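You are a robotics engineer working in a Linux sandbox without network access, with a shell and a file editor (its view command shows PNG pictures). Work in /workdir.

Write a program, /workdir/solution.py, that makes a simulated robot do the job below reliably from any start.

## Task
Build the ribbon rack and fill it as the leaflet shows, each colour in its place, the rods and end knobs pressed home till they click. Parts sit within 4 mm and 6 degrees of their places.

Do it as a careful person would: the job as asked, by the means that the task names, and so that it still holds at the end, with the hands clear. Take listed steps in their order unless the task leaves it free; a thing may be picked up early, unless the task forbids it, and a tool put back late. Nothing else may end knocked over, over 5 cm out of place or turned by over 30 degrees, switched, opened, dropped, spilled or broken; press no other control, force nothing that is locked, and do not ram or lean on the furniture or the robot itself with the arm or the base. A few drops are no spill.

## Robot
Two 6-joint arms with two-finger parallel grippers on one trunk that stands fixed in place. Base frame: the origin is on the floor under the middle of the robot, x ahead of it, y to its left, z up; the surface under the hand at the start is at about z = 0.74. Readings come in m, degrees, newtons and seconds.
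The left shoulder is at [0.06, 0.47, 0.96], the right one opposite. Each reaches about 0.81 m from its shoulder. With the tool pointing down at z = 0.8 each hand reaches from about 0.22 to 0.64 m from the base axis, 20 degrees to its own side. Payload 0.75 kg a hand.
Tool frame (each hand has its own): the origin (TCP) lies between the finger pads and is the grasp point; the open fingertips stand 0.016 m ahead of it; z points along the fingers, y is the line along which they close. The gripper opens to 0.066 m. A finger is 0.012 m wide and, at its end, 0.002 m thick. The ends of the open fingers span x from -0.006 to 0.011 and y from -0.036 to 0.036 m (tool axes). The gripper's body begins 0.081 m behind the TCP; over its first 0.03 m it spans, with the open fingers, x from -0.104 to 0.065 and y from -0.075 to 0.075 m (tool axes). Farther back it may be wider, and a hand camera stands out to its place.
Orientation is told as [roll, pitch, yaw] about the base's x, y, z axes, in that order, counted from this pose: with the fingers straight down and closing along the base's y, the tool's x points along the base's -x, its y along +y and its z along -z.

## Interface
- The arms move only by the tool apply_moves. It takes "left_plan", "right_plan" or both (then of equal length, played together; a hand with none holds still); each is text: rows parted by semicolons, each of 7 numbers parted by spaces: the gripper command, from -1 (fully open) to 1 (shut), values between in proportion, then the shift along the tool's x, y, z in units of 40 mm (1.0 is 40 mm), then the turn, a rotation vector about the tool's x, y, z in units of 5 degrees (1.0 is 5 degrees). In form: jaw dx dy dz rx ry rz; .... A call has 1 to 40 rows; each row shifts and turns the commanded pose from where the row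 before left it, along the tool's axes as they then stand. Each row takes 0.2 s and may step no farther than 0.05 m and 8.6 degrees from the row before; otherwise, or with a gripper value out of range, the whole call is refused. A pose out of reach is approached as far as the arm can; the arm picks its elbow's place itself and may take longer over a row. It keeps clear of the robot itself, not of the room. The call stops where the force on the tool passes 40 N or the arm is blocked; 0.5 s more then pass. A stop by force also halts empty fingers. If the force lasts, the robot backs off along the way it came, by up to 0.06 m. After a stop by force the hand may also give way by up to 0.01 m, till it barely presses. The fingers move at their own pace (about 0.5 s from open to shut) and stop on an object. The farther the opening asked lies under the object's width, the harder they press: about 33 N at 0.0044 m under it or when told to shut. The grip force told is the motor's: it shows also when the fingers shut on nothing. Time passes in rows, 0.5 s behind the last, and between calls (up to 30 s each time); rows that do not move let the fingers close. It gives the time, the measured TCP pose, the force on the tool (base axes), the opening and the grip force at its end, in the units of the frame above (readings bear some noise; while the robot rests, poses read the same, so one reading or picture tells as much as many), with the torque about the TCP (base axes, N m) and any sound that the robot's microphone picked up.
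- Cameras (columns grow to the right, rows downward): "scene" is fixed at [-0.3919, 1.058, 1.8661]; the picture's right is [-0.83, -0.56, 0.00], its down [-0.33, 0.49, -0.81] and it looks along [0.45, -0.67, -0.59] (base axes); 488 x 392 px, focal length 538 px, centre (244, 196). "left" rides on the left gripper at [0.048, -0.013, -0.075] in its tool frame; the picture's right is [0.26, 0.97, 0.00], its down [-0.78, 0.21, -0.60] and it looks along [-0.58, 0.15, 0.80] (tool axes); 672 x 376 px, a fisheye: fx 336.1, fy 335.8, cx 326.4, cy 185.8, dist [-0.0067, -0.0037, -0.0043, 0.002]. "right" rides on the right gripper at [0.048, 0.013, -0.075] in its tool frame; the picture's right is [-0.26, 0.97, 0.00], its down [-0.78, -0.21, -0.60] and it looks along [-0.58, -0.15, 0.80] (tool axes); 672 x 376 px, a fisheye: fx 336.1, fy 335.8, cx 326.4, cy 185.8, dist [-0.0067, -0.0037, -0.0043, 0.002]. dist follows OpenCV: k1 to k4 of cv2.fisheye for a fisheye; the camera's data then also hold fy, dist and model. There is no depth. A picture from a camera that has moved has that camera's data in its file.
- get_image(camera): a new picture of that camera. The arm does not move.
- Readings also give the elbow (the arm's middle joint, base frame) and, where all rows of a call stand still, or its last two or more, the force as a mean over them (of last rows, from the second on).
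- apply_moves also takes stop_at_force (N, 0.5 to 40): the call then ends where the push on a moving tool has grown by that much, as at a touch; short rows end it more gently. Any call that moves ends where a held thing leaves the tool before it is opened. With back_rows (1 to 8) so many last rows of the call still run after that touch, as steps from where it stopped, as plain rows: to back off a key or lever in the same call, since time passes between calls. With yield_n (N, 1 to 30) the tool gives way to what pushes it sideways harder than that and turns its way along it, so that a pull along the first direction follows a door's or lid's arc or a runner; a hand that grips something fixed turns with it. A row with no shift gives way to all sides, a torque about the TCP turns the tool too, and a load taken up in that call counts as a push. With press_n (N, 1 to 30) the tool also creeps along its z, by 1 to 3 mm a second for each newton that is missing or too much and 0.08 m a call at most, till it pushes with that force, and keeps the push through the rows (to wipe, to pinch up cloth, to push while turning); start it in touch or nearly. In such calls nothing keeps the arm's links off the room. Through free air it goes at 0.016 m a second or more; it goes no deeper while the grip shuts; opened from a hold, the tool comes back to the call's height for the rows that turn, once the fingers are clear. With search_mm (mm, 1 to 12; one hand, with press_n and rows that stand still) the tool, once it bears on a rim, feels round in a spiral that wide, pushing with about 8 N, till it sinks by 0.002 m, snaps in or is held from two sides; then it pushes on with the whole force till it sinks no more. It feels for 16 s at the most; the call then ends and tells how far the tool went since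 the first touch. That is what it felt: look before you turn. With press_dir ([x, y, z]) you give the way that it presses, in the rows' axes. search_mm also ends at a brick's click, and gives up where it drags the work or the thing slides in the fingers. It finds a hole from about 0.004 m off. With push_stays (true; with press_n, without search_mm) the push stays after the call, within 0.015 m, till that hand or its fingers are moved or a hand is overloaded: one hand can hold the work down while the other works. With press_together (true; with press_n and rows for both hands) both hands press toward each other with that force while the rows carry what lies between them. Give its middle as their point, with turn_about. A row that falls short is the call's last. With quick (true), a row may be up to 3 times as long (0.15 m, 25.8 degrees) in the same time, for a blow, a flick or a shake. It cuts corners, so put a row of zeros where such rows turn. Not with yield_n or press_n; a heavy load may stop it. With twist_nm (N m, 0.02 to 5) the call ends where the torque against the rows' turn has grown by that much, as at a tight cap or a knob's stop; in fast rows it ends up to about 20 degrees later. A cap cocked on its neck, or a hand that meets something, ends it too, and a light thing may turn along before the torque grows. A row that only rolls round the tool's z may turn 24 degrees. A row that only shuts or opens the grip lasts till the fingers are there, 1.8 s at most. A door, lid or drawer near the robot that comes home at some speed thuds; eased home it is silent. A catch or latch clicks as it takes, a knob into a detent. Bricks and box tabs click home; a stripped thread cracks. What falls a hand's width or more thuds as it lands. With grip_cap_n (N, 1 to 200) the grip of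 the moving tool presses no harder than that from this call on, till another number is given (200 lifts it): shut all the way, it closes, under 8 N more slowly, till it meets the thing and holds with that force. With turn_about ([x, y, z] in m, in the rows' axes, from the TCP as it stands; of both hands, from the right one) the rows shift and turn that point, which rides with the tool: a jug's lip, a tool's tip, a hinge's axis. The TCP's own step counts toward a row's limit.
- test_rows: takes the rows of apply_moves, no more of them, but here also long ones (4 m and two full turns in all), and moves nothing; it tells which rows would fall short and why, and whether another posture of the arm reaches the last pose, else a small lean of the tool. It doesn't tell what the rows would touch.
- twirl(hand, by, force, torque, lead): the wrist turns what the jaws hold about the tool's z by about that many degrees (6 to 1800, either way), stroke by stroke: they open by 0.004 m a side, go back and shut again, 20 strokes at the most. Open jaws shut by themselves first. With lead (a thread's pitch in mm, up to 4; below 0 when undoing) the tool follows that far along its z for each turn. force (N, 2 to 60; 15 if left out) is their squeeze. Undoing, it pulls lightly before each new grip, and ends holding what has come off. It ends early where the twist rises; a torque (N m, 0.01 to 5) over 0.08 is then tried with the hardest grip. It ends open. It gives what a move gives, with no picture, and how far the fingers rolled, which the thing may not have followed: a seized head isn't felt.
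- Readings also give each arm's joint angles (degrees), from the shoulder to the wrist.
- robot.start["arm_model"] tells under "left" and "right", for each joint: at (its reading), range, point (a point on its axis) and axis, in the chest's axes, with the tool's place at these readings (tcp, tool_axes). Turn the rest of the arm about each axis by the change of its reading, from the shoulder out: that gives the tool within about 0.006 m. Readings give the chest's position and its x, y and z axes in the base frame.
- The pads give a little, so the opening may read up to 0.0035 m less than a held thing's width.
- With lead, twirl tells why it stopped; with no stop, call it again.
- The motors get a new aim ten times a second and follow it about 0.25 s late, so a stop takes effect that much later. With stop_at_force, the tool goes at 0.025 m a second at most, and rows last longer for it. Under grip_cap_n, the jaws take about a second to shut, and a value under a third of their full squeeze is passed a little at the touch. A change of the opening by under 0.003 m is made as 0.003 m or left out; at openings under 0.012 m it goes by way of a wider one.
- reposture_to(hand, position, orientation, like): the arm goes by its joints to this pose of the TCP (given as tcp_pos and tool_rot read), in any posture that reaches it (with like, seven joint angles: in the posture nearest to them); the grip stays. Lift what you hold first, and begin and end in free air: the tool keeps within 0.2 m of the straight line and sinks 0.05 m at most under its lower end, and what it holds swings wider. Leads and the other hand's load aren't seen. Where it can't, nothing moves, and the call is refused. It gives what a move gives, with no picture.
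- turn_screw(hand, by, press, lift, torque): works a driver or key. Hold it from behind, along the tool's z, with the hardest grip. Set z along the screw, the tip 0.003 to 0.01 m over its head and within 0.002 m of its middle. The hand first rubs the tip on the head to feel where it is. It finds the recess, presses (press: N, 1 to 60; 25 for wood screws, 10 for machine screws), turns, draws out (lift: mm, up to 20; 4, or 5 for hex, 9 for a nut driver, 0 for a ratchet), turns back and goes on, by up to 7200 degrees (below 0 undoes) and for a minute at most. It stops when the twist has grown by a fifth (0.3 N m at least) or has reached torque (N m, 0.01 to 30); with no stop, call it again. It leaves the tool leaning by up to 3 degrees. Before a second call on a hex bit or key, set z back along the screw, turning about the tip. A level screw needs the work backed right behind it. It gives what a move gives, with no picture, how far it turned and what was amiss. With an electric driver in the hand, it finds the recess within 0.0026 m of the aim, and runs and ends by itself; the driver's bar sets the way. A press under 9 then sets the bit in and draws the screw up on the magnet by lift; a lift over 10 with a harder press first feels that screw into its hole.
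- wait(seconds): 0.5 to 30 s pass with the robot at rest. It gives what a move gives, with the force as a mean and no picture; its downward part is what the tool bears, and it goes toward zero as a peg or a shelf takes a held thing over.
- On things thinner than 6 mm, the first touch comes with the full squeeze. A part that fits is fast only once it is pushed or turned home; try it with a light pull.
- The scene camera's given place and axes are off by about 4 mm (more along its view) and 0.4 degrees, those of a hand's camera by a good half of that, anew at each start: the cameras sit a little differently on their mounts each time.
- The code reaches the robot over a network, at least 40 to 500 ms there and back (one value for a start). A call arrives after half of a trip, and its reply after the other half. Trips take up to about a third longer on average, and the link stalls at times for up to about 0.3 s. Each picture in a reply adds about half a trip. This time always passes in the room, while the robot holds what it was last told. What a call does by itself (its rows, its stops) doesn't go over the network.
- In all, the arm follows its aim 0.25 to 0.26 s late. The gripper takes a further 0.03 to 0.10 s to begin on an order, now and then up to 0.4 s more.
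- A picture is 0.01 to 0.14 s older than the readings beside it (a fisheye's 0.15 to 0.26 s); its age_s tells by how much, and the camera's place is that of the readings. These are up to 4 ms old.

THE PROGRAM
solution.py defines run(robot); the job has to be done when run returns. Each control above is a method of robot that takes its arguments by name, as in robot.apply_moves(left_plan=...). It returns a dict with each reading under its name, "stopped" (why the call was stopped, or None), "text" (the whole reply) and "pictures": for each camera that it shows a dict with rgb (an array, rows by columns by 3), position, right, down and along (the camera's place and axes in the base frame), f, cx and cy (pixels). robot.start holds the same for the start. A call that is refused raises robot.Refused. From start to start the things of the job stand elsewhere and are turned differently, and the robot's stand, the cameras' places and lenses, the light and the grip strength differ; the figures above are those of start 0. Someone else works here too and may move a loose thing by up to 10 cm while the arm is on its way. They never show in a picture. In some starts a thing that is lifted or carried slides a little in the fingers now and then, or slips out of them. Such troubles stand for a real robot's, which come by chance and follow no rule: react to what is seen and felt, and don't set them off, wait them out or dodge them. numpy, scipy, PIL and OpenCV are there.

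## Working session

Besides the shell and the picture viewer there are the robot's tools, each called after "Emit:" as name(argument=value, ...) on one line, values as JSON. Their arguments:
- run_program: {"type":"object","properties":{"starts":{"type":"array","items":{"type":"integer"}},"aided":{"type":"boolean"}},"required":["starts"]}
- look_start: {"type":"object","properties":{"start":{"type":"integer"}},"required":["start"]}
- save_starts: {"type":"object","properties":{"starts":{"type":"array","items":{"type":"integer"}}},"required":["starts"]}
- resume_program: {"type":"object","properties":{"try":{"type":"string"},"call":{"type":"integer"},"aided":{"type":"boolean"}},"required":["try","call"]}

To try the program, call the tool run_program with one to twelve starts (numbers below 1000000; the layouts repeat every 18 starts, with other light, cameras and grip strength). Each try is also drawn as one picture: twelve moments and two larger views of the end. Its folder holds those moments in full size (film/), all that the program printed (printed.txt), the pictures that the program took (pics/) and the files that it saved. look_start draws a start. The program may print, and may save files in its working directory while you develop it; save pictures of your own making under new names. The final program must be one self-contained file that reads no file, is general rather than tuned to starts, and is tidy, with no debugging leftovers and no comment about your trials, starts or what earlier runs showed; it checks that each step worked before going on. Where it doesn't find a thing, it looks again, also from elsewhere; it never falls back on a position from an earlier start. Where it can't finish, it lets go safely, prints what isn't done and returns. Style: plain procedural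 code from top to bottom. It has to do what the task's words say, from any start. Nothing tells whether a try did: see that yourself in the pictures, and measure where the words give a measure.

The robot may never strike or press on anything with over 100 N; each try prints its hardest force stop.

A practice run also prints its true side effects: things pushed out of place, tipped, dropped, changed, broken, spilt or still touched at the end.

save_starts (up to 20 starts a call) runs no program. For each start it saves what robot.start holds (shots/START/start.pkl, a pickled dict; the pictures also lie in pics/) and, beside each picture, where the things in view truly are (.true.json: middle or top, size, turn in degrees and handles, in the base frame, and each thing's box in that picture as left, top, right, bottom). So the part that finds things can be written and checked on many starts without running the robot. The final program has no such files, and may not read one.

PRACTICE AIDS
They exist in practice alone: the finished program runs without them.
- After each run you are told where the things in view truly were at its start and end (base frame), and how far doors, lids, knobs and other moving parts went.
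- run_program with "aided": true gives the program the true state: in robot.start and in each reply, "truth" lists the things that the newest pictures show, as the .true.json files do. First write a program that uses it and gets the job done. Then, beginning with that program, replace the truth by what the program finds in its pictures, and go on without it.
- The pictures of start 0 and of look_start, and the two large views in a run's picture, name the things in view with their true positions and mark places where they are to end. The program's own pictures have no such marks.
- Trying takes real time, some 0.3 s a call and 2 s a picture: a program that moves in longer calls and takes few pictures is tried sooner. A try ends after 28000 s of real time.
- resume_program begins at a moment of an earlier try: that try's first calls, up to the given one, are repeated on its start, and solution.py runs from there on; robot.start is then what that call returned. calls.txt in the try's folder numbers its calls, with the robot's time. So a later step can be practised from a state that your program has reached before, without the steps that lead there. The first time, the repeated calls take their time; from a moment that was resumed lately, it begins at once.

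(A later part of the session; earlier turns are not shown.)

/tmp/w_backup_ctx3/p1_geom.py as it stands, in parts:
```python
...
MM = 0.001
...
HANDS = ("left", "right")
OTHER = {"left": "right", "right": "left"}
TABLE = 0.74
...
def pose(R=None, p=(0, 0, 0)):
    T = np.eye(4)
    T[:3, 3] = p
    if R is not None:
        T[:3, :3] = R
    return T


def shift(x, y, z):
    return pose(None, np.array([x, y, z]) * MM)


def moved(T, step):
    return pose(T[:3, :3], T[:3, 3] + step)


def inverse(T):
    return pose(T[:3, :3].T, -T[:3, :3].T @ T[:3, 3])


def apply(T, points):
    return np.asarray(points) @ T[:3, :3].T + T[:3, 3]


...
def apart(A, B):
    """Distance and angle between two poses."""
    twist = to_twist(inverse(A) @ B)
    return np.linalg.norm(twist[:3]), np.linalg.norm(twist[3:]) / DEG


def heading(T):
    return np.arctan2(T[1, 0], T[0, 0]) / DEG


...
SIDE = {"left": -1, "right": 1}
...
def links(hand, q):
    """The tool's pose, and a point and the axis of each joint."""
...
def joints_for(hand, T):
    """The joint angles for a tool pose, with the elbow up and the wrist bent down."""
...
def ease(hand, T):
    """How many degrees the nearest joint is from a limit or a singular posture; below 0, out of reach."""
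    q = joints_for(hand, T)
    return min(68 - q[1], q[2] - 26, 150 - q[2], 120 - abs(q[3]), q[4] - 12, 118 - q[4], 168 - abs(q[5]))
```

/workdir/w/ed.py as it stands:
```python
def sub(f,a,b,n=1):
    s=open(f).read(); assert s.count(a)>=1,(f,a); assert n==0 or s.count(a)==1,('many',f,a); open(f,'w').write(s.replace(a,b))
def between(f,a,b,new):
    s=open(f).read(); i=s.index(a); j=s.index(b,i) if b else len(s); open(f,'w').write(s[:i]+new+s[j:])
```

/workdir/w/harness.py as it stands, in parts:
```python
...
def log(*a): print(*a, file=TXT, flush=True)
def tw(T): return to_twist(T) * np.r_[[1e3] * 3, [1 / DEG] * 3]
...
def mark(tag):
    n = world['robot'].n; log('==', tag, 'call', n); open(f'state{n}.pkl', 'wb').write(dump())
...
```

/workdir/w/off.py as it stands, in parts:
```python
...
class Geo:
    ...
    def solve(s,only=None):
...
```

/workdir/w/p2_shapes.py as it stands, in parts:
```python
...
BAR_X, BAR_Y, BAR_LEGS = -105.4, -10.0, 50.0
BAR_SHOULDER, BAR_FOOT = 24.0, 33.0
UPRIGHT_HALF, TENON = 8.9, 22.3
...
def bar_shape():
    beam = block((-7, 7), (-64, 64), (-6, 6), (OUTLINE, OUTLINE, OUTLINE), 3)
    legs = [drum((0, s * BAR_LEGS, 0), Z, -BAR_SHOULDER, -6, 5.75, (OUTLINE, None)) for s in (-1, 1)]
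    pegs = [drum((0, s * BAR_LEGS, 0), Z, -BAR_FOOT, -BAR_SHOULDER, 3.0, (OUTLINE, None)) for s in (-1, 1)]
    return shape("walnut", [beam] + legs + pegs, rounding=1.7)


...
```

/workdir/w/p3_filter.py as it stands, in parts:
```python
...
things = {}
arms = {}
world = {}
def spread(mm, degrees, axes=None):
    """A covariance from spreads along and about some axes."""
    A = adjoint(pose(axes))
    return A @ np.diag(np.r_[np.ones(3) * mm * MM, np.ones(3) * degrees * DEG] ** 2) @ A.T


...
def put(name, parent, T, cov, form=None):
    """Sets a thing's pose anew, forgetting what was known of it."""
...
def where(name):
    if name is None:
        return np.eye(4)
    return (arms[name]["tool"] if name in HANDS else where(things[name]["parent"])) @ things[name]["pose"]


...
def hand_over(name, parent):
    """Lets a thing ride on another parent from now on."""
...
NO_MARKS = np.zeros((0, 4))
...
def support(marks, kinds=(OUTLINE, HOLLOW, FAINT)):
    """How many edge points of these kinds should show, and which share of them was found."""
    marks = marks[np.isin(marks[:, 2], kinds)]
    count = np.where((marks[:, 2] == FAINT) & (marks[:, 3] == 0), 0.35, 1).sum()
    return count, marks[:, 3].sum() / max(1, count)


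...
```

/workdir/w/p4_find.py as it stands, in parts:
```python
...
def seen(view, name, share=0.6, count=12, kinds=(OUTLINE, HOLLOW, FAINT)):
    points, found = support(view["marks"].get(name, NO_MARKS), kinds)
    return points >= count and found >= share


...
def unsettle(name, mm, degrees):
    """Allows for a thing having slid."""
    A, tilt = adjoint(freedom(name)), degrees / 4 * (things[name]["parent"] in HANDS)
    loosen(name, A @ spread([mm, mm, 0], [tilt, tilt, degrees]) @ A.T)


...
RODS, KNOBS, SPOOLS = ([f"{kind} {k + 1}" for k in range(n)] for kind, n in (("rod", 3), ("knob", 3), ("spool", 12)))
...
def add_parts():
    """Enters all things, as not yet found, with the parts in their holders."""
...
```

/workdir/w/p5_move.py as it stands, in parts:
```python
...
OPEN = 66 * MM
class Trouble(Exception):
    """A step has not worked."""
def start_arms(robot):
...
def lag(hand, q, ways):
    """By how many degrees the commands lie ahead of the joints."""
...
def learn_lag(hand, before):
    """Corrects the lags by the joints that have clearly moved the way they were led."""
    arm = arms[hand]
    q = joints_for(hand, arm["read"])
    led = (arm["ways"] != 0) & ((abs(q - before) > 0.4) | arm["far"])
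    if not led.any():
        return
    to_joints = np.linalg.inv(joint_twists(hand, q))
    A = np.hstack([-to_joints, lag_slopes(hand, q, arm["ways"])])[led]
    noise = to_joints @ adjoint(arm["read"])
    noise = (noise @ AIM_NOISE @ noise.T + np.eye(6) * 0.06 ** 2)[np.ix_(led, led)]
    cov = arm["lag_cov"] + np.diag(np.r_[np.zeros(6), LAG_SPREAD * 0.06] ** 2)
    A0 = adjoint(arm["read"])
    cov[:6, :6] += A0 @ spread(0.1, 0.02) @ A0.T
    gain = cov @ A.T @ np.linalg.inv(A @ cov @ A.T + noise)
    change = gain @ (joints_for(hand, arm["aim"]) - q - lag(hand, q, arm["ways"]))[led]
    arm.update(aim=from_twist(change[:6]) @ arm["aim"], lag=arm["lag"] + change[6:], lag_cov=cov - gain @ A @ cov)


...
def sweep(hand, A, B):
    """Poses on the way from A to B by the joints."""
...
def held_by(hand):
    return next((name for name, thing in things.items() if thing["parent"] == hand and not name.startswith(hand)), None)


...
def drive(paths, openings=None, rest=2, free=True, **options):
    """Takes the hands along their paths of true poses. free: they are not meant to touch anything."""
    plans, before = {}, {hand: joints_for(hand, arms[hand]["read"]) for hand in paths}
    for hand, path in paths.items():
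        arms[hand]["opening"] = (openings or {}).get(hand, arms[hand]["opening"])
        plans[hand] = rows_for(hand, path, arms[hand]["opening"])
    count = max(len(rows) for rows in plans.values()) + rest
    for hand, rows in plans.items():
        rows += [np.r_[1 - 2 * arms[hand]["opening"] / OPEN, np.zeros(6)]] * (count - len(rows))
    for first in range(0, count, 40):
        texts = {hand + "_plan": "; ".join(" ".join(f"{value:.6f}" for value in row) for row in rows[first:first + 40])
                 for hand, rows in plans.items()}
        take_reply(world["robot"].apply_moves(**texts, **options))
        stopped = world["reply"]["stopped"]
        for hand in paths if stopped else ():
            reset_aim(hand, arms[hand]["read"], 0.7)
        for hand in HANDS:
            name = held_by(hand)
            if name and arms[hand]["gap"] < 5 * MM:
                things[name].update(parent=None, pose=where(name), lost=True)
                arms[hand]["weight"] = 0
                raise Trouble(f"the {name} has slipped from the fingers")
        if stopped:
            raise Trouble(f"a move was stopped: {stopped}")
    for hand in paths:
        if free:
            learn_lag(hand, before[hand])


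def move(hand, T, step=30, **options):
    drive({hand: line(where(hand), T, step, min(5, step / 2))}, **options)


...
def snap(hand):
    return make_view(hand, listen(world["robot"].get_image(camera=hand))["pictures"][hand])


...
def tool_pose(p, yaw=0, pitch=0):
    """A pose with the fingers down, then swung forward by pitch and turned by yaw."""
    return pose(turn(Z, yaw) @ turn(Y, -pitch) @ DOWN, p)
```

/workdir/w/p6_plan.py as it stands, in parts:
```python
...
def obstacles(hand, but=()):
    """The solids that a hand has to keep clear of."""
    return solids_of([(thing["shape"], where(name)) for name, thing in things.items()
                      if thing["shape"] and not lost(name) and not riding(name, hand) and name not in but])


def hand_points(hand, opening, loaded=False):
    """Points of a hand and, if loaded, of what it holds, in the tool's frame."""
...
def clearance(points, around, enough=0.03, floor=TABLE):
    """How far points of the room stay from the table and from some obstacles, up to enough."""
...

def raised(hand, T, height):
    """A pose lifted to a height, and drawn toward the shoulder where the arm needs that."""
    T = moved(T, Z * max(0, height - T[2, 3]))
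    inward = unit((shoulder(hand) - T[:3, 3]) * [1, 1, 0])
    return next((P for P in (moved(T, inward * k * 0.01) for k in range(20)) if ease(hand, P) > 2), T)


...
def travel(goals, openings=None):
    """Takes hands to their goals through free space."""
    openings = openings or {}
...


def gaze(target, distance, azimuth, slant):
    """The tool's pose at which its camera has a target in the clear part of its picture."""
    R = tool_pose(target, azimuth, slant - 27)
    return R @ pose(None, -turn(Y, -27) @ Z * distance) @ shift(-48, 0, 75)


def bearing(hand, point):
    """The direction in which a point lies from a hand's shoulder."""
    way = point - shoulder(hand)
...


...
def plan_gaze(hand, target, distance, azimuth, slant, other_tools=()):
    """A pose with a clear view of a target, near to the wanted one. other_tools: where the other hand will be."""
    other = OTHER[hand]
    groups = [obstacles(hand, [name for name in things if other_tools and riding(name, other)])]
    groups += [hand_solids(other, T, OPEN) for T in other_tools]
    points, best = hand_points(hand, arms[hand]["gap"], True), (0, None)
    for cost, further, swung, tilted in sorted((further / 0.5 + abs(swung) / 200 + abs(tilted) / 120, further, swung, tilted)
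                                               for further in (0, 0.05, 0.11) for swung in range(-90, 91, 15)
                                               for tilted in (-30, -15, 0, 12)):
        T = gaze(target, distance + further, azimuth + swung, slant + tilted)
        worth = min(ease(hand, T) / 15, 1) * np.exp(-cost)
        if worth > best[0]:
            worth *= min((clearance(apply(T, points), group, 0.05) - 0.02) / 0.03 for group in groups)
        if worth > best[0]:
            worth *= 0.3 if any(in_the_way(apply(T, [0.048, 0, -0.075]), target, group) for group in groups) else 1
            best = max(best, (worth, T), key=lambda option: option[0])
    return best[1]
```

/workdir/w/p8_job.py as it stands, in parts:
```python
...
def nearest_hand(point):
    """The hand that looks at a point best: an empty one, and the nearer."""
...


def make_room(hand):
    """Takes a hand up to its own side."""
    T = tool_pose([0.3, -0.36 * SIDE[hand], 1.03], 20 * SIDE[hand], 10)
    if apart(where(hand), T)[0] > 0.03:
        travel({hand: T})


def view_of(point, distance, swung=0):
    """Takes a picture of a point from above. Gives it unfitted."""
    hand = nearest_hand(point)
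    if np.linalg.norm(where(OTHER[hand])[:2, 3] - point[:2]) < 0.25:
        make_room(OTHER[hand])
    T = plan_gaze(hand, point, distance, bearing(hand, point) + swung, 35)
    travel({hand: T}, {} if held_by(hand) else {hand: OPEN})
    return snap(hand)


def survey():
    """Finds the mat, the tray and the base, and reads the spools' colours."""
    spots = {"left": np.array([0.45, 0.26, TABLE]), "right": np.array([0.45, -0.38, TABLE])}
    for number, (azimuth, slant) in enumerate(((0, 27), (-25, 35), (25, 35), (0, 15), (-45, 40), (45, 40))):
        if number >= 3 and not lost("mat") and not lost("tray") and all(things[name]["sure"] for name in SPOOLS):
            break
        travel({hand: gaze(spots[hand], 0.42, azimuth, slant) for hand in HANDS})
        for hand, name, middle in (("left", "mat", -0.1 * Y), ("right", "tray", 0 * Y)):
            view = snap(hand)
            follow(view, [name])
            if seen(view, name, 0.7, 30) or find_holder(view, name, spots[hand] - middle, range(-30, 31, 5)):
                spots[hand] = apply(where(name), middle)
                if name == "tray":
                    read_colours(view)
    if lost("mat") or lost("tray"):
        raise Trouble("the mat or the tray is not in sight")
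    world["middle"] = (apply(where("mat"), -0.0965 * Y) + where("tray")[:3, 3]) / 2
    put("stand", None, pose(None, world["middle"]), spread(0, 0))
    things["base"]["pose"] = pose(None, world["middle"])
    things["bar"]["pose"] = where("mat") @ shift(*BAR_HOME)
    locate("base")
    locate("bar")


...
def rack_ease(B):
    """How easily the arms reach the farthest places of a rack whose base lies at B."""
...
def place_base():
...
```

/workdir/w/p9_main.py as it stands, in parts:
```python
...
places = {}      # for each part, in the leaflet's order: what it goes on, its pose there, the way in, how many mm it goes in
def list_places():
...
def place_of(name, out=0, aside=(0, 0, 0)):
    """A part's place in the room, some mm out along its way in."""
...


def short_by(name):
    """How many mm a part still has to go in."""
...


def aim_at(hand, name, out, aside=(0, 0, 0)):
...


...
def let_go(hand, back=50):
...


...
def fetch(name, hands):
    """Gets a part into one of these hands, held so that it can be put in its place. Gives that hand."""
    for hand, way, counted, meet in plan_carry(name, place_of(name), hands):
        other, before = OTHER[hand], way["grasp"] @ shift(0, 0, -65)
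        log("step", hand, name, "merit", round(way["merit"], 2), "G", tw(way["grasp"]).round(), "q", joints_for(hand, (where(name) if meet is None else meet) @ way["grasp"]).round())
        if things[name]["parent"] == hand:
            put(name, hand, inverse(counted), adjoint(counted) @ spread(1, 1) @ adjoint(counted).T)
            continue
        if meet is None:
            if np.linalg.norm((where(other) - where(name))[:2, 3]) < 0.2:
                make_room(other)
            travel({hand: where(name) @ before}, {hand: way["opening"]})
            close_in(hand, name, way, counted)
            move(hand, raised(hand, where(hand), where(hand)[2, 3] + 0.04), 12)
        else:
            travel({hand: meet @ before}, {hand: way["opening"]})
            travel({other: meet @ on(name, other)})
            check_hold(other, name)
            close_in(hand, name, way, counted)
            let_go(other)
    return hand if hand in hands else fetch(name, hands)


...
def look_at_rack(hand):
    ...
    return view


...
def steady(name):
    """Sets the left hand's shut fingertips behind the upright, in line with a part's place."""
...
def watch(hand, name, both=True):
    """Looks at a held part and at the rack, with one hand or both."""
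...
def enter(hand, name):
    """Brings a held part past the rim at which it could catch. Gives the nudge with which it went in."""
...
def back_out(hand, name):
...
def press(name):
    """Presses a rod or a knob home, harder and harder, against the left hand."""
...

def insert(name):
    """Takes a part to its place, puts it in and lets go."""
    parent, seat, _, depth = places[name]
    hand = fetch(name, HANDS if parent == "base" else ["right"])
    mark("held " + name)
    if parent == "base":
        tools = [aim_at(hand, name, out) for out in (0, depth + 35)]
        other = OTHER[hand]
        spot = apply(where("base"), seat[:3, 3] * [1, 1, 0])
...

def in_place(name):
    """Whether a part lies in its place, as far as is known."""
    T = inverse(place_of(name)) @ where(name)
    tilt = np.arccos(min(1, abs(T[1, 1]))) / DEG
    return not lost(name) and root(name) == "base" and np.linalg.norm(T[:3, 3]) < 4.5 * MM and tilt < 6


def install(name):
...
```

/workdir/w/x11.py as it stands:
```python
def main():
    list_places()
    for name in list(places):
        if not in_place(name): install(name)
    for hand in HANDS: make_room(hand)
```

```bash
cd /workdir/w; python3 - <<'E'
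from ed import *
sub('p2_shapes.py','BAR_SHOULDER, BAR_FOOT = 24.0, 33.0','BAR_SHOULDER, BAR_FOOT = 22.0, 34.0')
sub('p2_shapes.py','Z, -BAR_FOOT, -BAR_SHOULDER, 3.0,','Z, 1 - BAR_FOOT, -BAR_SHOULDER, 3.0,')
# lag: robust to a jump of the commanded pose
sub('p5_move.py','''    gain = cov @ A.T @ np.linalg.inv(A @ cov @ A.T + noise)
    change = gain @ (joints_for(hand, arm["aim"]) - q - lag(hand, q, arm["ways"]))[led]
''','''    miss = (joints_for(hand, arm["aim"]) - q - lag(hand, q, arm["ways"]))[led]
    if miss @ np.linalg.solve(A @ cov @ A.T + noise, miss) > 30:
        cov[:6, :6] += A0 @ spread(2, 0.4) @ A0.T
    gain = cov @ A.T @ np.linalg.inv(A @ cov @ A.T + noise)
    change = gain @ miss
''')
sub('p5_move.py','for hand in paths if stopped else ():','for hand in HANDS if stopped else ():')
sub('p6_plan.py','''def raised(hand''','''def arm_gap(hand, T, other_tool):
    """The distance between the middle lines of the two forearms and wrists, with the tools at these poses."""
    lines, parts = [], np.linspace(0, 1, 8)[:, None]
    for one, P in ((hand, T), (OTHER[hand], other_tool)):
        elbow, wrist = links(one, joints_for(one, P))[1][2:4]
        lines.append(np.vstack([wrist + (end - wrist) * parts for end in (elbow, apply(P, -0.08 * Z))]))
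    return np.linalg.norm(lines[0][:, None] - lines[1], axis=2).min()


def raised(hand''')
sub('p6_plan.py','''def gaze(target''','''def make_room(hand):
    """Takes a hand up to its own side."""
    T = tool_pose([0.3, -0.36 * SIDE[hand], 1.03], 20 * SIDE[hand], 10)
    if apart(where(hand), T)[0] > 0.03:
        travel({hand: T})


def clear_way(hand, T):
    """Takes the other hand away if it is near the way to a pose."""
    if min(arm_gap(hand, P, where(OTHER[hand])) for P in sweep(hand, where(hand), T)[1:] + [T]) < 0.2:
        make_room(OTHER[hand])


def gaze(target''')
sub('p6_plan.py','''            worth *= min((clearance(apply(T, points), group, 0.05) - 0.02) / 0.03 for group in groups)
''','''            worth *= min([(clearance(apply(T, points), group, 0.05) - 0.02) / 0.03 for group in groups]
                         + [(arm_gap(hand, T, P) - 0.16) / 0.05 for P in other_tools])
''')
between('p8_job.py','def make_room','def survey','''def view_of(point, distance, swung=0):
    """Takes a picture of a point from above. Gives it unfitted."""
    hand = nearest_hand(point)
    clear_way(hand, gaze(point, distance, bearing(hand, point) + swung, 35))
    T = plan_gaze(hand, point, distance, bearing(hand, point) + swung, 35)
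    travel({hand: T}, {} if held_by(hand) else {hand: OPEN})
    return snap(hand)


''')
sub('p6_plan.py','''key=lambda option: option[0])
    return best[1]
''','''key=lambda option: option[0])
    if best[1] is None:
        raise Trouble(f"the {hand} hand finds no place to look from")
    return best[1]
''')
sub('p9_main.py','''            if np.linalg.norm((where(other) - where(name))[:2, 3]) < 0.2:
                make_room(other)
''','''            clear_way(hand, where(name) @ way["grasp"])
''')
between('p9_main.py','def insert(name)','def in_place','''def approach(hand, name):
    """Brings a held part before its place, with the other hand watching or steadying the rack."""
    parent, seat, _, depth = places[name]
    if parent == "base":
        other, tools = OTHER[hand], [aim_at(hand, name, out) for out in (0, depth + 35, depth + 90)]
        spot = apply(where("base"), seat[:3, 3] * [1, 1, 0])
        if arm_gap(hand, where(hand), gaze(spot, 0.25, heading(where("base")) + 75 * SIDE[other], 55)) < 0.22:
            clear_way(hand, tools[2])
            travel({hand: tools[2]})
        travel({other: plan_gaze(other, spot, 0.25, heading(where("base")) + 75 * SIDE[other], 55, tools)}, {other: OPEN})
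        look_at_rack(other)
    else:
        steady(name)
    travel({hand: aim_at(hand, name, depth + 35)})
    watch(hand, name, parent == "base")


def insert(name):
    """Takes a part to its place, puts it in and lets go."""
    parent, seat, _, depth = places[name]
    hand = fetch(name, HANDS if parent == "base" else ["right"])
    mark("held " + name)
    approach(hand, name)
    world["snapped"] = False
    try:
        aside = enter(hand, name)
        if name in RODS + KNOBS:
            press(name)
        else:
            move(hand, aim_at(hand, name, -2.5 * (parent == "base"), aside), 8 if name in SPOOLS else 4, free=False)
            log("   seated", name, tw(inverse(place_of(name)) @ where(name)).round(1))
            if short_by(name) > 3:
                raise Trouble(f"the {name} stops short of its place")
    except Trouble:
        if held_by(hand) and short_by(name) < depth + 5:
            back_out(hand, name)
        raise
    put(name, parent, seat @ shift(0, 0, -1.8 * (name in SPOOLS)), spread(0.4, 0.4) if name in RODS + KNOBS else spread(1, 1))
    let_go(hand)
    unsettle("base", 1.5, 0.5)
    view = look_at_rack(hand)
    log("   placed", name, "%d/%.2f" % support(view["marks"].get(name, NO_MARKS)), tw(inverse(place_of(name)) @ where(name)).round(1), "base", tw(where("base")).round(1))
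    if not seen(view, name, 0.6, 8) or not in_place(name):
        raise Trouble(f"the {name} is not seen in its place")


''')
open('p9_main.py','a').write('''

# ---------------------------------------------------------------- the job

def put_down(hand):
    """Sets what a hand holds on a free spot of the table."""
    around, points = obstacles(hand), hand_points(hand, arms[hand]["gap"], True)
    poses = [tool_pose((x, -y * SIDE[hand], 0), 0, 15) for x in np.arange(-0.1, 0.11, 0.05) + world["middle"][0]
             for y in np.arange(0.1, 0.7, 0.05)]
    poses = [moved(T, Z * (TABLE + 2 * MM - apply(T, points)[:, 2].min())) for T in poses]
    T = max(poses, key=lambda T: min(clearance(apply(T, points), around, 0.05, 0), ease(hand, T) / 200))
    clear_way(hand, T)
    travel({hand: moved(T, Z * 0.03)})
    move(hand, T, 6, free=False)
    hand_over(held_by(hand), None)
    let_go(hand)


def inspect():
    """Looks at the rack from both sides. Gives the parts that are not in their places."""
    counts = {name: np.zeros(2) for name in places}
    for hand, azimuth in (("right", 50), ("left", -40)):
        make_room(OTHER[hand])
        travel({hand: plan_gaze(hand, apply(where("base"), [0, 0.02, 0.05]), 0.3, azimuth, 45)}, {hand: OPEN})
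        unsettle("base", 1.5, 0.5)
        for name, marks in look_at_rack(hand)["marks"].items():
            points, share = support(marks)
            counts[name] = counts.get(name, 0) + np.array([points, points * share])
    log("   inspect", {name: counts[name].round() for name in places})
    return [name for name in places if not in_place(name) or counts[name][1] < 0.4 * counts[name][0] - 4]


def build():
    survey()
    list_places()
    mark("surveyed")
    place_base()
    mark("based")
    for name in places:
        install(name)


def run(robot):
    start_arms(robot)
    add_parts()
    job()


def job():
    try:
        build()
        wrong = inspect()
    except (Trouble, world["robot"].Refused) as trouble:
        print(f"Given up: {trouble}.")
        log("GIVEN UP", trouble)
        wrong = [name for name in places if not in_place(name)] or ["the rack"]
    for hand in HANDS:
        try:
            if held_by(hand):
                put_down(hand)
            make_room(hand)
        except Trouble as trouble:
            print(f"{hand} hand: {trouble}")
    print("Not done: " + ", ".join(wrong) if wrong else "The rack is built and filled.")
''')
open('full.py','w').write('''def main():
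    job()
''')
open('x12.py','w').write('''def main():
    survey(); list_places(); mark("surveyed")
    log("found", {n: tw(where(n)).round() for n in ("base", "bar", "mat", "tray")}, [things[n]["shape"]["colour"] for n in SPOOLS])
    place_base(); mark("based")
    log("base", tw(where("base")).round(), rack_ease(where("base")))
    print("base", tw(where("base")).round(), "bar", tw(where("bar")).round())
''')
E
python3 build.py x12
```

```text
(no output)
```

Emit:
run_program(starts=[2,3,16,17])

```text
start 2: the program ran to its end; ended at 223 s after 136 calls; force stops 0; side effects: none; picture: runs/020_start2/film.png
truly, at the start (base frame, m): rack base middle [0.438, -0.009, 0.754], turned 100.0 degrees; rack upright middle [0.466, 0.37, 0.828], turned 0.0 degrees; ribbon spool middle [0.442, -0.31, 0.774], turned 8.0 degrees; ribbon spool middle [0.546, -0.352, 0.774], turned 8.0 degrees; ribbon spool middle [0.345, -0.323, 0.774], turned 8.0 degrees; ribbon spool middle [0.531, -0.241, 0.774], turned 8.0 degrees; ribbon spool middle [0.457, -0.421, 0.774], turned 8.0 degrees; ribbon spool middle [0.352, -0.378, 0.774], turned 8.0 degrees; ribbon spool middle [0.539, -0.297, 0.774], turned 8.0 degrees; ribbon spool middle [0.359, -0.434, 0.774], turned 8.0 degrees; ribbon spool middle [0.434, -0.254, 0.774], turned 8.0 degrees; ribbon spool middle [0.554, -0.408, 0.774], turned 8.0 degrees; ribbon spool middle [0.337, -0.267, 0.774], turned 8.0 degrees; ribbon spool middle [0.449, -0.365, 0.774], turned 8.0 degrees; guide bar middle [0.314, 0.312, 0.753], turned 86.0 degrees; long rod middle [0.586, 0.256, 0.762], turned 0.0 degrees
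truly, at the end (base frame, m): rack base middle [0.404, -0.038, 0.754], turned -94.0 degrees; rack upright middle [0.466, 0.37, 0.828], turned 0.0 degrees; ribbon spool middle [0.442, -0.31, 0.774], turned 8.0 degrees; ribbon spool middle [0.546, -0.352, 0.774], turned 8.0 degrees; ribbon spool middle [0.345, -0.323, 0.774], turned 8.0 degrees; ribbon spool middle [0.531, -0.241, 0.774], turned 8.0 degrees; ribbon spool middle [0.457, -0.421, 0.774], turned 8.0 degrees; ribbon spool middle [0.352, -0.378, 0.774], turned 8.0 degrees; ribbon spool middle [0.539, -0.297, 0.774], turned 8.0 degrees; ribbon spool middle [0.359, -0.434, 0.774], turned 8.0 degrees; ribbon spool middle [0.434, -0.254, 0.774], turned 8.0 degrees; ribbon spool middle [0.554, -0.408, 0.774], turned 8.0 degrees; ribbon spool middle [0.337, -0.267, 0.774], turned 8.0 degrees; ribbon spool middle [0.449, -0.365, 0.774], turned 8.0 degrees; guide bar middle [0.314, 0.312, 0.753], turned 86.0 degrees; long rod middle [0.586, 0.256, 0.762], turned 0.0 degrees
base: a move was stopped: stopped in row 6 (right hand): the arm was blocked (hand on something outside); the commanded pose is now the measured one
base: a move was stopped: stopped in row 6 (right hand): the arm was blocked (hand on something outside); the commanded pose is now the measured one
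base: a move was stopped: stopped in row 7 (right hand): the arm was blocked (hand on something outside); the commanded pose is now the measured one
base: the base has not followed the hand
base: a move was stopped: stopped in row 8 (left hand): the arm was blocked (hand on something outside); the commanded pose is now the measured one
base: a move was stopped: stopped in row 9 (left hand): the arm was blocked (hand on something outside); the commanded pose is now the measured one
base: a move was stopped: stopped in row 7 (left hand): the arm was blocked (hand on something outside); the commanded pose is now the measured one
Traceback (most recent call last):
  File "solution.py", line 2149, in run
    main()
    ~~~~^^
  File "solution.py", line 2158, in main
    place_base(); mark("based")
    ~~~~~~~~~~^^
  File "solution.py", line 1766, in place_base
    raise Trouble("the base would not come within reach")
<run_path>.Trouble: the base would not come within reach

calls 136 real 177

start 3: the program ran to its end; ended at 142 s after 93 calls; force stops 0; side effects: none; picture: runs/020_start3/film.png
truly, at the start (base frame, m): rack base middle [0.427, -0.083, 0.754], turned -24.0 degrees; rack upright middle [0.451, 0.335, 0.828], turned -1.0 degrees; ribbon spool middle [0.438, -0.375, 0.774], turned 4.0 degrees; ribbon spool middle [0.54, -0.424, 0.774], turned 4.0 degrees; ribbon spool middle [0.34, -0.382, 0.774], turned 4.0 degrees; ribbon spool middle [0.532, -0.312, 0.774], turned 4.0 degrees; ribbon spool middle [0.446, -0.487, 0.774], turned 4.0 degrees; ribbon spool middle [0.344, -0.438, 0.774], turned 4.0 degrees; ribbon spool middle [0.536, -0.368, 0.774], turned 4.0 degrees; ribbon spool middle [0.348, -0.494, 0.774], turned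 4.0 degrees; ribbon spool middle [0.434, -0.319, 0.774], turned 4.0 degrees; ribbon spool middle [0.544, -0.479, 0.774], turned 4.0 degrees; ribbon spool middle [0.336, -0.326, 0.774], turned 4.0 degrees; ribbon spool middle [0.442, -0.431, 0.774], turned 4.0 degrees; guide bar middle [0.331, 0.253, 0.766], turned -55.0 degrees; long rod middle [0.568, 0.219, 0.762], turned -1.0 degrees
truly, at the end (base frame, m): rack base middle [0.398, -0.033, 0.754], turned -89.0 degrees; rack upright middle [0.451, 0.335, 0.828], turned -1.0 degrees; ribbon spool middle [0.438, -0.375, 0.774], turned 4.0 degrees; ribbon spool middle [0.54, -0.424, 0.774], turned 4.0 degrees; ribbon spool middle [0.34, -0.382, 0.774], turned 4.0 degrees; ribbon spool middle [0.532, -0.312, 0.774], turned 4.0 degrees; ribbon spool middle [0.446, -0.487, 0.774], turned 4.0 degrees; ribbon spool middle [0.344, -0.438, 0.774], turned 4.0 degrees; ribbon spool middle [0.536, -0.368, 0.774], turned 4.0 degrees; ribbon spool middle [0.348, -0.494, 0.774], turned 4.0 degrees; ribbon spool middle [0.434, -0.319, 0.774], turned 4.0 degrees; ribbon spool middle [0.544, -0.479, 0.774], turned 4.0 degrees; ribbon spool middle [0.336, -0.326, 0.774], turned 4.0 degrees; ribbon spool middle [0.442, -0.431, 0.774], turned 4.0 degrees; guide bar middle [0.331, 0.253, 0.766], turned -55.0 degrees; long rod middle [0.568, 0.219, 0.762], turned -1.0 degrees
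base: the base has not followed the hand
base: the base has not followed the hand
base: the base has not followed the hand
base: the base has not followed the hand
base: a move was stopped: stopped in row 6 (left hand): the arm was blocked (hand on something outside); the commanded pose is now the measured one
base [398. -37. 768.   0.   0.   1.] bar [332. 250. 779.   0.  -1.  34.]
calls 93 real 126

start 16: the program ran to its end; ended at 206 s after 126 calls; force stops 7, the hardest at 40 N; side effects: none; picture: runs/020_start16/film.png
truly, at the start (base frame, m): rack base middle [0.402, -0.153, 0.754], turned 96.0 degrees; rack upright middle [0.405, 0.249, 0.828], turned 3.0 degrees; ribbon spool middle [0.4, -0.428, 0.774], turned 4.0 degrees; ribbon spool middle [0.502, -0.477, 0.774], turned 4.0 degrees; ribbon spool middle [0.302, -0.436, 0.774], turned 4.0 degrees; ribbon spool middle [0.493, -0.365, 0.774], turned 4.0 degrees; ribbon spool middle [0.408, -0.54, 0.774], turned 4.0 degrees; ribbon spool middle [0.306, -0.492, 0.774], turned 4.0 degrees; ribbon spool middle [0.497, -0.421, 0.774], turned 4.0 degrees; ribbon spool middle [0.31, -0.547, 0.774], turned 4.0 degrees; ribbon spool middle [0.395, -0.373, 0.774], turned 4.0 degrees; ribbon spool middle [0.506, -0.533, 0.774], turned 4.0 degrees; ribbon spool middle [0.298, -0.38, 0.774], turned 4.0 degrees; ribbon spool middle [0.404, -0.484, 0.774], turned 4.0 degrees; guide bar middle [0.3, 0.123, 0.768], turned -87.0 degrees; long rod middle [0.531, 0.141, 0.762], turned 3.0 degrees
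truly, at the end (base frame, m): rack base middle [0.381, -0.138, 0.754], turned 23.0 degrees; rack upright middle [0.405, 0.249, 0.828], turned 3.0 degrees; ribbon spool middle [0.4, -0.428, 0.774], turned 4.0 degrees; ribbon spool middle [0.502, -0.477, 0.774], turned 4.0 degrees; ribbon spool middle [0.302, -0.436, 0.774], turned 4.0 degrees; ribbon spool middle [0.493, -0.365, 0.774], turned 4.0 degrees; ribbon spool middle [0.408, -0.54, 0.774], turned 4.0 degrees; ribbon spool middle [0.306, -0.492, 0.774], turned 4.0 degrees; ribbon spool middle [0.497, -0.421, 0.774], turned 4.0 degrees; ribbon spool middle [0.31, -0.547, 0.774], turned 4.0 degrees; ribbon spool middle [0.395, -0.373, 0.774], turned 4.0 degrees; ribbon spool middle [0.506, -0.533, 0.774], turned 4.0 degrees; ribbon spool middle [0.298, -0.38, 0.774], turned 4.0 degrees; ribbon spool middle [0.404, -0.484, 0.774], turned 4.0 degrees; guide bar middle [0.3, 0.123, 0.768], turned -87.0 degrees; long rod middle [0.531, 0.141, 0.762], turned 3.0 degrees
base: a move was stopped: stopped in row 5 (right hand): the force on the tool passed its limit at 40 N (the readings are from after the stop); the commanded pose is now the measured one
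base: a move was stopped: stopped in row 5 (right hand): the force on the tool passed its limit at 40 N (the readings are from after the stop); the commanded pose is now the measured one
base: a move was stopped: stopped in row 4 (right hand): the force on the tool passed its limit at 40 N (the readings are from after the stop); the commanded pose is now the measured one
base: a move was stopped: stopped in row 5 (right hand): the arm was blocked (hand on something outside); the commanded pose is now the measured one
base: a move was stopped: stopped in row 4 (right hand): the force on the tool passed its limit at 40 N (the readings are from after the stop); the commanded pose is now the measured one
base: a move was stopped: stopped in row 4 (right hand): the force on the tool passed its limit at 40 N (the readings are from after the stop); the commanded pose is now the measured one
base: a move was stopped: stopped in row 7 (right hand): the force on the tool passed its limit at 40 N (the readings are from after the stop); the commanded pose is now the measured one
base: a move was stopped: stopped in row 4 (right hand): the force on the tool passed its limit at 40 N (the readings are from after the stop); the commanded pose is now the measured one
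Traceback (most recent call last):
  File "solution.py", line 2149, in run
    main()
    ~~~~^^
  File "solution.py", line 2158, in main
    place_base(); mark("based")
    ~~~~~~~~~~^^
  File "solution.py", line 1766, in place_base
    raise Trouble("the base would not come within reach")
<run_path>.Trouble: the base would not come within reach

calls 126 real 161

start 17: the program ran to its end; ended at 144 s after 88 calls; force stops 8, the hardest at 51 N; side effects: none; picture: runs/020_start17/film.png
truly, at the start (base frame, m): rack base middle [0.392, -0.192, 0.754], turned -176.0 degrees; rack upright middle [0.402, 0.241, 0.828], turned -3.0 degrees; ribbon spool middle [0.402, -0.476, 0.774], turned -4.0 degrees; ribbon spool middle [0.496, -0.539, 0.774], turned -4.0 degrees; ribbon spool middle [0.305, -0.469, 0.774], turned -4.0 degrees; ribbon spool middle [0.504, -0.427, 0.774], turned -4.0 degrees; ribbon spool middle [0.394, -0.588, 0.774], turned -4.0 degrees; ribbon spool middle [0.301, -0.525, 0.774], turned -4.0 degrees; ribbon spool middle [0.5, -0.483, 0.774], turned -4.0 degrees; ribbon spool middle [0.297, -0.581, 0.774], turned -4.0 degrees; ribbon spool middle [0.406, -0.42, 0.774], turned -4.0 degrees; ribbon spool middle [0.492, -0.595, 0.774], turned -4.0 degrees; ribbon spool middle [0.308, -0.413, 0.774], turned -4.0 degrees; ribbon spool middle [0.398, -0.532, 0.774], turned -4.0 degrees; guide bar middle [0.283, 0.128, 0.768], turned -93.0 degrees; long rod middle [0.515, 0.121, 0.762], turned -3.0 degrees
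truly, at the end (base frame, m): rack base middle [0.392, -0.192, 0.754], turned -176.0 degrees; rack upright middle [0.402, 0.241, 0.828], turned -3.0 degrees; ribbon spool middle [0.402, -0.476, 0.774], turned -4.0 degrees; ribbon spool middle [0.496, -0.539, 0.774], turned -4.0 degrees; ribbon spool middle [0.305, -0.469, 0.774], turned -4.0 degrees; ribbon spool middle [0.504, -0.427, 0.774], turned -4.0 degrees; ribbon spool middle [0.394, -0.588, 0.774], turned -4.0 degrees; ribbon spool middle [0.301, -0.525, 0.774], turned -4.0 degrees; ribbon spool middle [0.5, -0.483, 0.774], turned -4.0 degrees; ribbon spool middle [0.297, -0.581, 0.774], turned -4.0 degrees; ribbon spool middle [0.406, -0.42, 0.774], turned -4.0 degrees; ribbon spool middle [0.492, -0.595, 0.774], turned -4.0 degrees; ribbon spool middle [0.308, -0.413, 0.774], turned -4.0 degrees; ribbon spool middle [0.398, -0.532, 0.774], turned -4.0 degrees; guide bar middle [0.283, 0.128, 0.768], turned -93.0 degrees; long rod middle [0.515, 0.121, 0.762], turned -3.0 degrees
base: a move was stopped: stopped in row 7 (right hand): the force on the tool passed its limit at 44 N (the readings are from after the stop); the commanded pose is now the measured one
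base: a move was stopped: stopped in row 6 (right hand): the force on the tool passed its limit at 43 N (the readings are from after the stop); the commanded pose is now the measured one
base: a move was stopped: stopped in row 6 (right hand): the force on the tool passed its limit at 50 N (the readings are from after the stop); the commanded pose is now the measured one
base: a move was stopped: stopped in row 5 (right hand): the force on the tool passed its limit at 40 N (the readings are from after the stop); the commanded pose is now the measured one
base: a move was stopped: stopped in row 6 (right hand): the force on the tool passed its limit at 51 N (the readings are from after the stop); the commanded pose is now the measured one
base: a move was stopped: stopped in row 6 (right hand): the force on the tool passed its limit at 49 N (the readings are from after the stop); the commanded pose is now the measured one
base: a move was stopped: stopped in row 6 (right hand): the force on the tool passed its limit at 40 N (the readings are from after the stop); the commanded pose is now the measured one
base: a move was stopped: stopped in row 6 (right hand): the force on the tool passed its limit at 50 N (the readings are from after the stop); the commanded pose is now the measured one
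Traceback (most recent call last):
  File "solution.py", line 2149, in run
    main()
    ~~~~^^
  File "solution.py", line 2158, in main
    place_base(); mark("based")
    ~~~~~~~~~~^^
  File "solution.py", line 1766, in place_base
    raise Trouble("the base would not come within reach")
<run_path>.Trouble: the base would not come within reach

calls 88 real 117
```

```bash
cd /workdir; ls runs | tail -4
```

```text
020_start16
020_start17
020_start2
020_start3
```

```bash
cd /workdir; cut -c1-200 runs/020_start17/log.txt | sed -n 1,42p;  echo; cut -c1-170 runs/020_start3/log.txt | awk '/== surveyed/,0' | head -40
```

```text
  #1 l t3 n9 at [ 308.  260. 1039.] err [ 0.6  0.4 -0.6 -0.1  0.1  0.3] F [4.3, -3.7, 1.8] gap 65.9 g 0.0
  #1 r t3 n3 at [ 308. -380. 1039.] err [ 0.3  0.1 -0.4 -0.1  0.3  0.1] F [4.9, 1.0, 0.3] gap 65.9 g 0.0
  #2 l see 
  #2 l see try mat 1 [389. 226. 740.  -0.   0.  -1.] mat:67/0.99 up:118/0.99 rod3:9/0.96 knob1:16/0.94 knob2:22/0.64 knob3:22/0.73
  #3 r see f-1:74/0.80
  #3 r see try tray 1 [ 411. -510.  740.   -0.   -0.   -5.] f-1:74/0.84 tray:114/0.96 s1:26/0.77 s2:26/0.96 s3:35/0.94 s4:33/0.97 s5:24/0.96 s6:19/0.95 s9:20/0.85 s10:20/0.95 s11:17/0.88
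  #4 l t6 n4 at [ 222.  204. 1019.] err [-0.1  0.2  2.3  0.2 -0.1 -0.3] F [3.0, -5.2, 3.1] gap 65.9 g 0.1
  #4 r t6 n4 at [ 247. -432. 1018.] err [ 1.2  0.9  1.1  0.1 -0.3  0.1] F [3.8, 0.1, 2.4] gap 65.9 g 0.0
  #5 l see mat:107/0.77 up:103/0.98 rod1:40/1.00 rod2:38/0.89 rod3:34/0.90 knob1:16/1.00 knob2:20/0.60
  #6 r see f-1:74/0.72 tray:87/0.92 s1:31/0.90 s2:32/0.97 s3:37/0.95 s4:37/0.84 s5:20/0.90 s6:26/1.00 s7:29/0.90 s8:30/0.93 s9:10/1.00 s10:20/0.95 s11:26/0.96 s12:26/0.96
  #7 l t10 n8 at [ 215.   48. 1014.] err [-2.1 -0.7 -2.6  0.4  0.2 -0.4] F [-2.0, 7.1, -3.6] gap 65.9 g 0.0
  #7 r t10 n7 at [ 246. -588. 1015.] err [-0.4 -1.  -1.2 -0.3  0.1 -0.2] F [-2.1, 2.2, -2.7] gap 65.9 g 0.1
  #8 l see mat:36/0.64 up:99/1.00 rod1:34/0.97 rod2:37/0.89 rod3:32/0.97 knob1:18/1.00 knob2:16/1.00 knob3:16/0.88
  #8 l see try mat 1 [389. 227. 740.  -0.   0.  -3.] mat:36/0.72 up:99/1.00 rod1:34/0.97 rod2:37/0.95 rod3:32/0.97 knob1:18/1.00 knob2:16/1.00 knob3:16/1.00
  #9 r see f-1:74/0.81 f1:77/0.83 tray:102/0.97 s1:20/0.90 s2:34/0.88 s3:32/1.00 s4:30/0.97 s5:28/0.86 s6:30/0.73 s7:26/0.92 s8:25/1.00 s9:26/0.88 s10:26/0.81 s11:20/0.80 s12:20/1.00
  #10 r t14 n8 at [ 273. -292.  984.] err [-1.  -0.3  0.4 -0.   0.3  0. ] F [-2.8, -4.1, -0.9] gap 65.9 g 0.1
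  #11 r see f-1:74/0.77 tray:54/0.96 s1:24/0.96 s2:10/1.00 s5:31/1.00 s6:40/0.95 s7:40/0.95 s8:21/0.86 s9:23/1.00 s10:30/0.97 s11:31/1.00 s12:28/0.89
  #11 r see try base 4 [ 394. -197.  768.   -0.   -0.  -84.] f-1:74/0.77 tray:53/0.96 base:200/0.88 s1:24/1.00 s2:10/1.00 s5:30/1.00 s6:40/0.95 s7:39/0.95 s8:21/0.86 s9:23/1.00 s10:30/0.97 s11:31/0.97
  #12 r t18 n5 at [ 266. -218.  970.] err [ 1.3  0.1 -0.9  0.  -0.2 -0. ] F [-2.1, -4.9, -1.8] gap 65.9 g 0.1
  #13 r see f-1:74/0.81 tray:75/0.93 base:193/0.92 rod3:12/0.83 knob1:16/1.00 knob2:20/1.00 knob3:20/1.00 s1:45/1.00 s2:33/0.91 s3:30/0.93 s4:16/0.94 s5:18/0.94 s6:31/0.90 s7:29/0.93 s8:25/1.00 s12:5/
  #14 l t22 n11 at [236. 206. 947.] err [-0.8 -0.5 -1.1 -0.  -0.1 -0. ] F [2.7, -4.5, 0.6] gap 65.9 g 0.1
  #15 l see mat:113/0.81 tray:20/1.00 base:103/0.83 up:67/0.99 rod1:24/0.79 rod2:25/0.96 rod3:31/0.94 knob1:21/0.76 knob2:26/0.69 knob3:26/0.92 s5:20/1.00 s6:3/1.00 s9:22/0.95 s10:11/0.73 s11:9/0.56 s
  #15 l see try bar 6 [279. 116. 778.  -5.   5. 177.] mat:113/0.81 tray:20/1.00 base:103/0.83 bar:85/0.96 up:67/0.99 rod1:24/0.88 rod2:26/0.92 rod3:32/0.95 knob1:21/0.81 knob2:26/0.69 knob3:26/0.92 s5
  #16 l t26 n5 at [279. 146. 885.] err [ 0.6  0.5 -0.8  0.1 -0.2  0.2] F [-2.8, 5.7, 0.2] gap 65.9 g 0.1
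  #17 l see mat:139/0.85 base:67/0.75 bar:88/0.97 up:32/1.00 rod1:45/0.88 rod2:44/0.91 rod3:37/0.95 knob1:30/0.87 knob2:38/0.76 knob3:36/0.86
== surveyed call 17
found {'base': array([ 393., -201.,  768.,   -0.,   -0.,  -84.]), 'bar': array([279., 115., 778.,  -4.,   3., 178.]), 'mat': array([394., 235., 740.,   0.,   0.,  -2.]), 'tray': array([ 409., -513.,  
  #18 l t31 n10 at [ 298.  359. 1029.] err [-2.1 -1.1 -0.9  0.1 -0.   0. ] F [4.3, -2.0, 2.6] gap 65.9 g 0.0
  #19 r t34 n7 at [ 471. -207.  840.] err [-1.1  0.6 -0.1  0.  -0.1  0. ] F [-5.2, -3.6, 0.5] gap 65.9 g 0.1
  #20 r see tray:53/0.98 base:284/0.99 s9:61/0.85 s10:8/0.88
  #21 r t36 n3 at [ 470. -206.  797.] err [-1.2  1.2  2.5 -0.  -0.1 -0.1] F [-2.1, 0.4, 9.4] gap 65.8 g 0.0
  #22 r see f-1:74/0.84 tray:28/1.00 base:276/0.93 s9:24/0.75
  #23 STOP stopped in row 7 (right hand): the force on the tool passed its limit at 44 N (the readings are from after the stop); the commanded pose is now the measured one
  #24 r t42 n9 at [ 268. -301. 1016.] err [-0.7  0.   4.7  1.  -0.8 -0.1] F [2.7, 3.8, 0.4] gap 65.9 g 0.1
  #25 r see f-1:74/0.77 mat:12/1.00 tray:63/0.95 base:171/0.93 rod1:10/1.00 s1:9/1.00 s2:4/0.75 s5:29/1.00 s6:36/0.92 s7:37/0.95 s8:35/0.89 s9:23/1.00 s10:28/0.86 s11:27/0.96 s12:27/0.93
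  #26 r t44 n5 at [ 264. -221.  972.] err [ 1.2  0.4  0.8 -0.1 -0.3  0. ] F [-2.5, -4.4, -0.6] gap 65.9 g 0.0
  #27 r see f-1:74/0.78 tray:73/0.97 base:191/0.94 bar:23/0.70 rod3:12/0.83 knob1:16/1.00 knob2:20/1.00 knob3:20/1.00 s1:45/0.98 s2:33/0.91 s3:30/0.93 s4:18/0.89 s5:20/0.95 s6:32/0.91 s7:29/0.97 s8:25
  #28 r t49 n7 at [ 471. -208.  839.] err [-0.6  0.  -0.7 -0.2 -0.1  0.1] F [-5.6, -3.4, 1.5] gap 65.9 g 0.1
  #29 r see tray:55/1.00 base:287/0.99 s9:62/0.87 s10:8/0.88
  #30 r t51 n3 at [ 470. -209.  797.] err [-0.8 -1.6  2.6 -0.2 -0.2 -0.2] F [-0.4, 0.1, 10.7] gap 65.8 g 0.1
  #31 r see f-1:74/0.84 f1:77/0.84 tray:29/1.00 base:273/0.93 s9:25/0.76
  #32 STOP stopped in row 6 (right hand): the force on the tool passed its limit at 43 N (the readings are from after the stop); the commanded pose is now the measured one

== surveyed call 19
found {'base': array([427., -87., 768.,  -0.,  -0.,  66.]), 'bar': array([332., 249., 779.,   0.,  -1.,  35.]), 'mat': array([452., 334., 740.,   0.,   0.,  -1.]), 'tray'
  #20 l t29 n7 at [ 301.  360. 1031.] err [ 0.6  0.2  1.4 -0.1 -0.  -0.1] F [0.8, -1.6, -3.4] gap 66.0 g 0.0
  #21 r t34 n20 at [356. -62. 838.] err [-0.5 -0.9 -1.5 -0.4 -0.2  0. ] F [-6.7, -5.5, 0.3] gap 66.0 g 0.1
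  #22 r see base:259/1.00 bar:12/0.92 knob1:12/1.00 knob2:14/0.93 knob3:26/0.92
  #23 r t36 n3 at [357. -63. 793.] err [-0.3 -0.6 -2.3 -0.2 -0.1  0.1] F [-0.9, -0.3, 1.6] gap 66.0 g 0.0
  #24 r see base:248/0.96 knob3:20/0.75
  #25 r t38 n4 at [357. -60. 775.] err [-0.5  1.5  1.5  0.3  0.  -0.2] F [-4.6, -4.7, 2.2] gap 66.0 g 0.0
  #26 r t39 n5 at [365. -27. 781.] err [ 6.8 -1.9  7.8  1.1 -1.8  2.5] F [8.6, 2.2, 3.9] gap 65.8 g 0.0
  #27 r see mat:17/1.00 base:207/0.81
  #28 r t42 n7 at [377.   8. 787.] err [ 2.5  2.3 13.3  1.  -1.   0.4] F [1.5, 1.8, 0.7] gap 66.0 g 0.0
  #29 r see mat:42/0.98 base:247/0.14 bar:65/0.95 up:42/1.00 knob1:10/0.97 knob2:12/1.00 knob3:36/0.97
  #30 r t45 n3 at [376.   9. 812.] err [-1.7  0.2 -3.  -0.1  0.4  0.3] F [-1.1, -1.6, -3.1] gap 66.0 g 0.0
  #31 r t48 n9 at [ 307. -181. 1011.] err [ 1.5 -0.2 -0.9 -0.2 -0.  -0. ] F [4.5, 4.2, 0.4] gap 66.0 g 0.1
  #32 r see mat:27/0.89 tray:47/0.91 base:176/0.14 up:30/0.97 rod1:25/0.96 rod2:25/1.00 rod3:19/0.84 s5:37/0.97 s6:30/0.97 s7:22/0.77 s9:30/0.93 s10:30/0.93 s11:29/0.93 s
  #32 r see try base 4 [418. -77. 768.  -0.  -0.  55.] mat:27/0.89 tray:47/0.91 base:172/0.99 up:30/0.97 rod1:25/0.96 rod2:25/1.00 rod3:19/0.84 s5:37/0.97 s6:30/0.97 s7:2
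  #33 r t52 n5 at [ 293. -117.  971.] err [-0.  -0.6  0.4  0.  -0.3  0.1] F [-2.6, -5.0, -0.6] gap 66.0 g 0.1
  #34 r see mat:8/1.00 tray:65/0.98 base:167/0.90 bar:57/0.92 s1:44/1.00 s2:33/0.88 s3:21/1.00 s5:39/0.95 s6:33/0.94 s7:28/0.89 s8:23/0.96 s10:9/1.00 s11:20/0.80 s12:24/0
  #35 r t56 n7 at [ 300. -360. 1029.] err [-0.2  0.3 -0.6  0.1  0.4 -0.1] F [3.6, 2.4, 2.1] gap 66.0 g 0.1
  #36 l t59 n12 at [368. -20. 837.] err [-0.4  0.2 -2.6  0.4 -0.   0. ] F [-2.8, 7.1, 0.7] gap 66.0 g 0.1
  #37 l see mat:6/1.00 tray:17/1.00 base:285/0.95 rod1:31/0.68 rod2:16/0.69 knob3:16/0.56 s9:10/1.00
  #38 l t61 n3 at [367. -20. 794.] err [-0.1  0.9 -1.4  0.5  0.   0.2] F [2.0, -1.6, 1.6] gap 66.0 g 0.0
  #39 l see tray:16/0.94 base:293/0.79 rod1:10/1.00 rod2:10/1.00 s9:12/1.00
  #40 l t64 n4 at [366. -22. 773.] err [-0.5 -1.   0.3 -0.3 -0.  -0.2] F [0.1, -2.5, 2.9] gap 66.0 g 0.0
  #41 l t66 n5 at [381.   2. 780.] err [ 2.9 -2.   7.1 -1.8  1.   4.6] F [2.5, -6.4, 0.6] gap 65.8 g 0.0
  #42 l see mat:9/1.00 tray:21/0.95 base:274/0.95 s9:36/0.92 s10:13/0.62 s11:7/0.71
  #43 l t68 n8 at [397.  17. 786.] err [ -1.6 -10.4  12.8  -1.7  -0.2   0.8] F [-6.6, 1.5, 8.6] gap 66.0 g 0.1
  #44 l see tray:61/0.74 base:266/0.14 s1:31/0.84 s2:12/0.83 s3:11/0.36 s4:11/0.91 s5:43/0.95 s6:11/0.82 s7:11/0.64 s8:10/0.90 s9:32/0.88 s10:12/0.67 s11:9/0.78 s12:9/0.8
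  #45 l t71 n3 at [398.  18. 814.] err [ 0.5  1.  -1.2  0.1 -0.1  0. ] F [-0.2, 0.6, -3.6] gap 66.0 g 0.0
  #46 r t73 n5 at [ 295. -186. 1011.] err [-0.7 -0.4 -0.6  0.1 -0.3 -0.1] F [-2.6, -5.5, -2.2] gap 66.0 g 0.0
  #47 r see tray:50/0.96 base:175/0.15 s5:37/0.95 s6:34/0.94 s7:28/0.93 s9:25/1.00 s10:29/0.90 s11:28/0.93 s12:21/0.76
  #47 r see try base 4 [414. -68. 768.  -0.  -0.  41.] tray:50/0.94 base:178/0.98 s5:37/0.95 s6:34/0.91 s7:28/0.93 s9:25/1.00 s10:29/0.90 s11:28/0.93 s12:21/0.76
  #48 r t77 n5 at [ 291. -110.  972.] err [ 0.8 -0.2  0.8 -0.1 -0.1  0. ] F [-2.3, -5.2, -2.2] gap 66.0 g 0.1
  #49 r see tray:65/0.98 base:164/1.00 bar:51/0.93 s1:44/0.98 s2:32/0.81 s3:17/1.00 s5:40/0.95 s6:32/0.88 s7:28/0.89 s8:22/0.91 s10:11/0.82 s11:22/0.95 s12:24/0.88
  #50 r t81 n7 at [ 300. -359. 1030.] err [-0.   0.5 -0.2  0.2  0.1  0.1] F [4.0, 2.8, 1.2] gap 66.0 g 0.1
  #51 l t83 n5 at [364. -15. 840.] err [ 1.2  0.8  0.3 -0.  -0.1  0.3] F [0.5, 1.0, -3.5] gap 66.0 g 0.0
  #52 l see mat:9/1.00 tray:27/0.96 base:287/0.94 rod1:10/1.00 s9:34/0.97 s10:17/0.71 s11:10/0.70
  #53 l t85 n3 at [362. -14. 795.] err [-0.5  0.7  0.2 -0.1 -0.2  0.1] F [0.4, -1.2, 2.5] gap 66.0 g 0.0
  #54 l see mat:10/1.00 tray:28/0.96 base:308/0.84 s5:6/1.00 s9:36/0.94 s10:14/0.71 s11:10/0.40
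  #55 l t87 n4 at [363. -15. 775.] err [ 0.8 -1.3  1.5 -0.4  0.  -0.1] F [-2.5, 2.3, 0.7] gap 66.0 g 0.0
```

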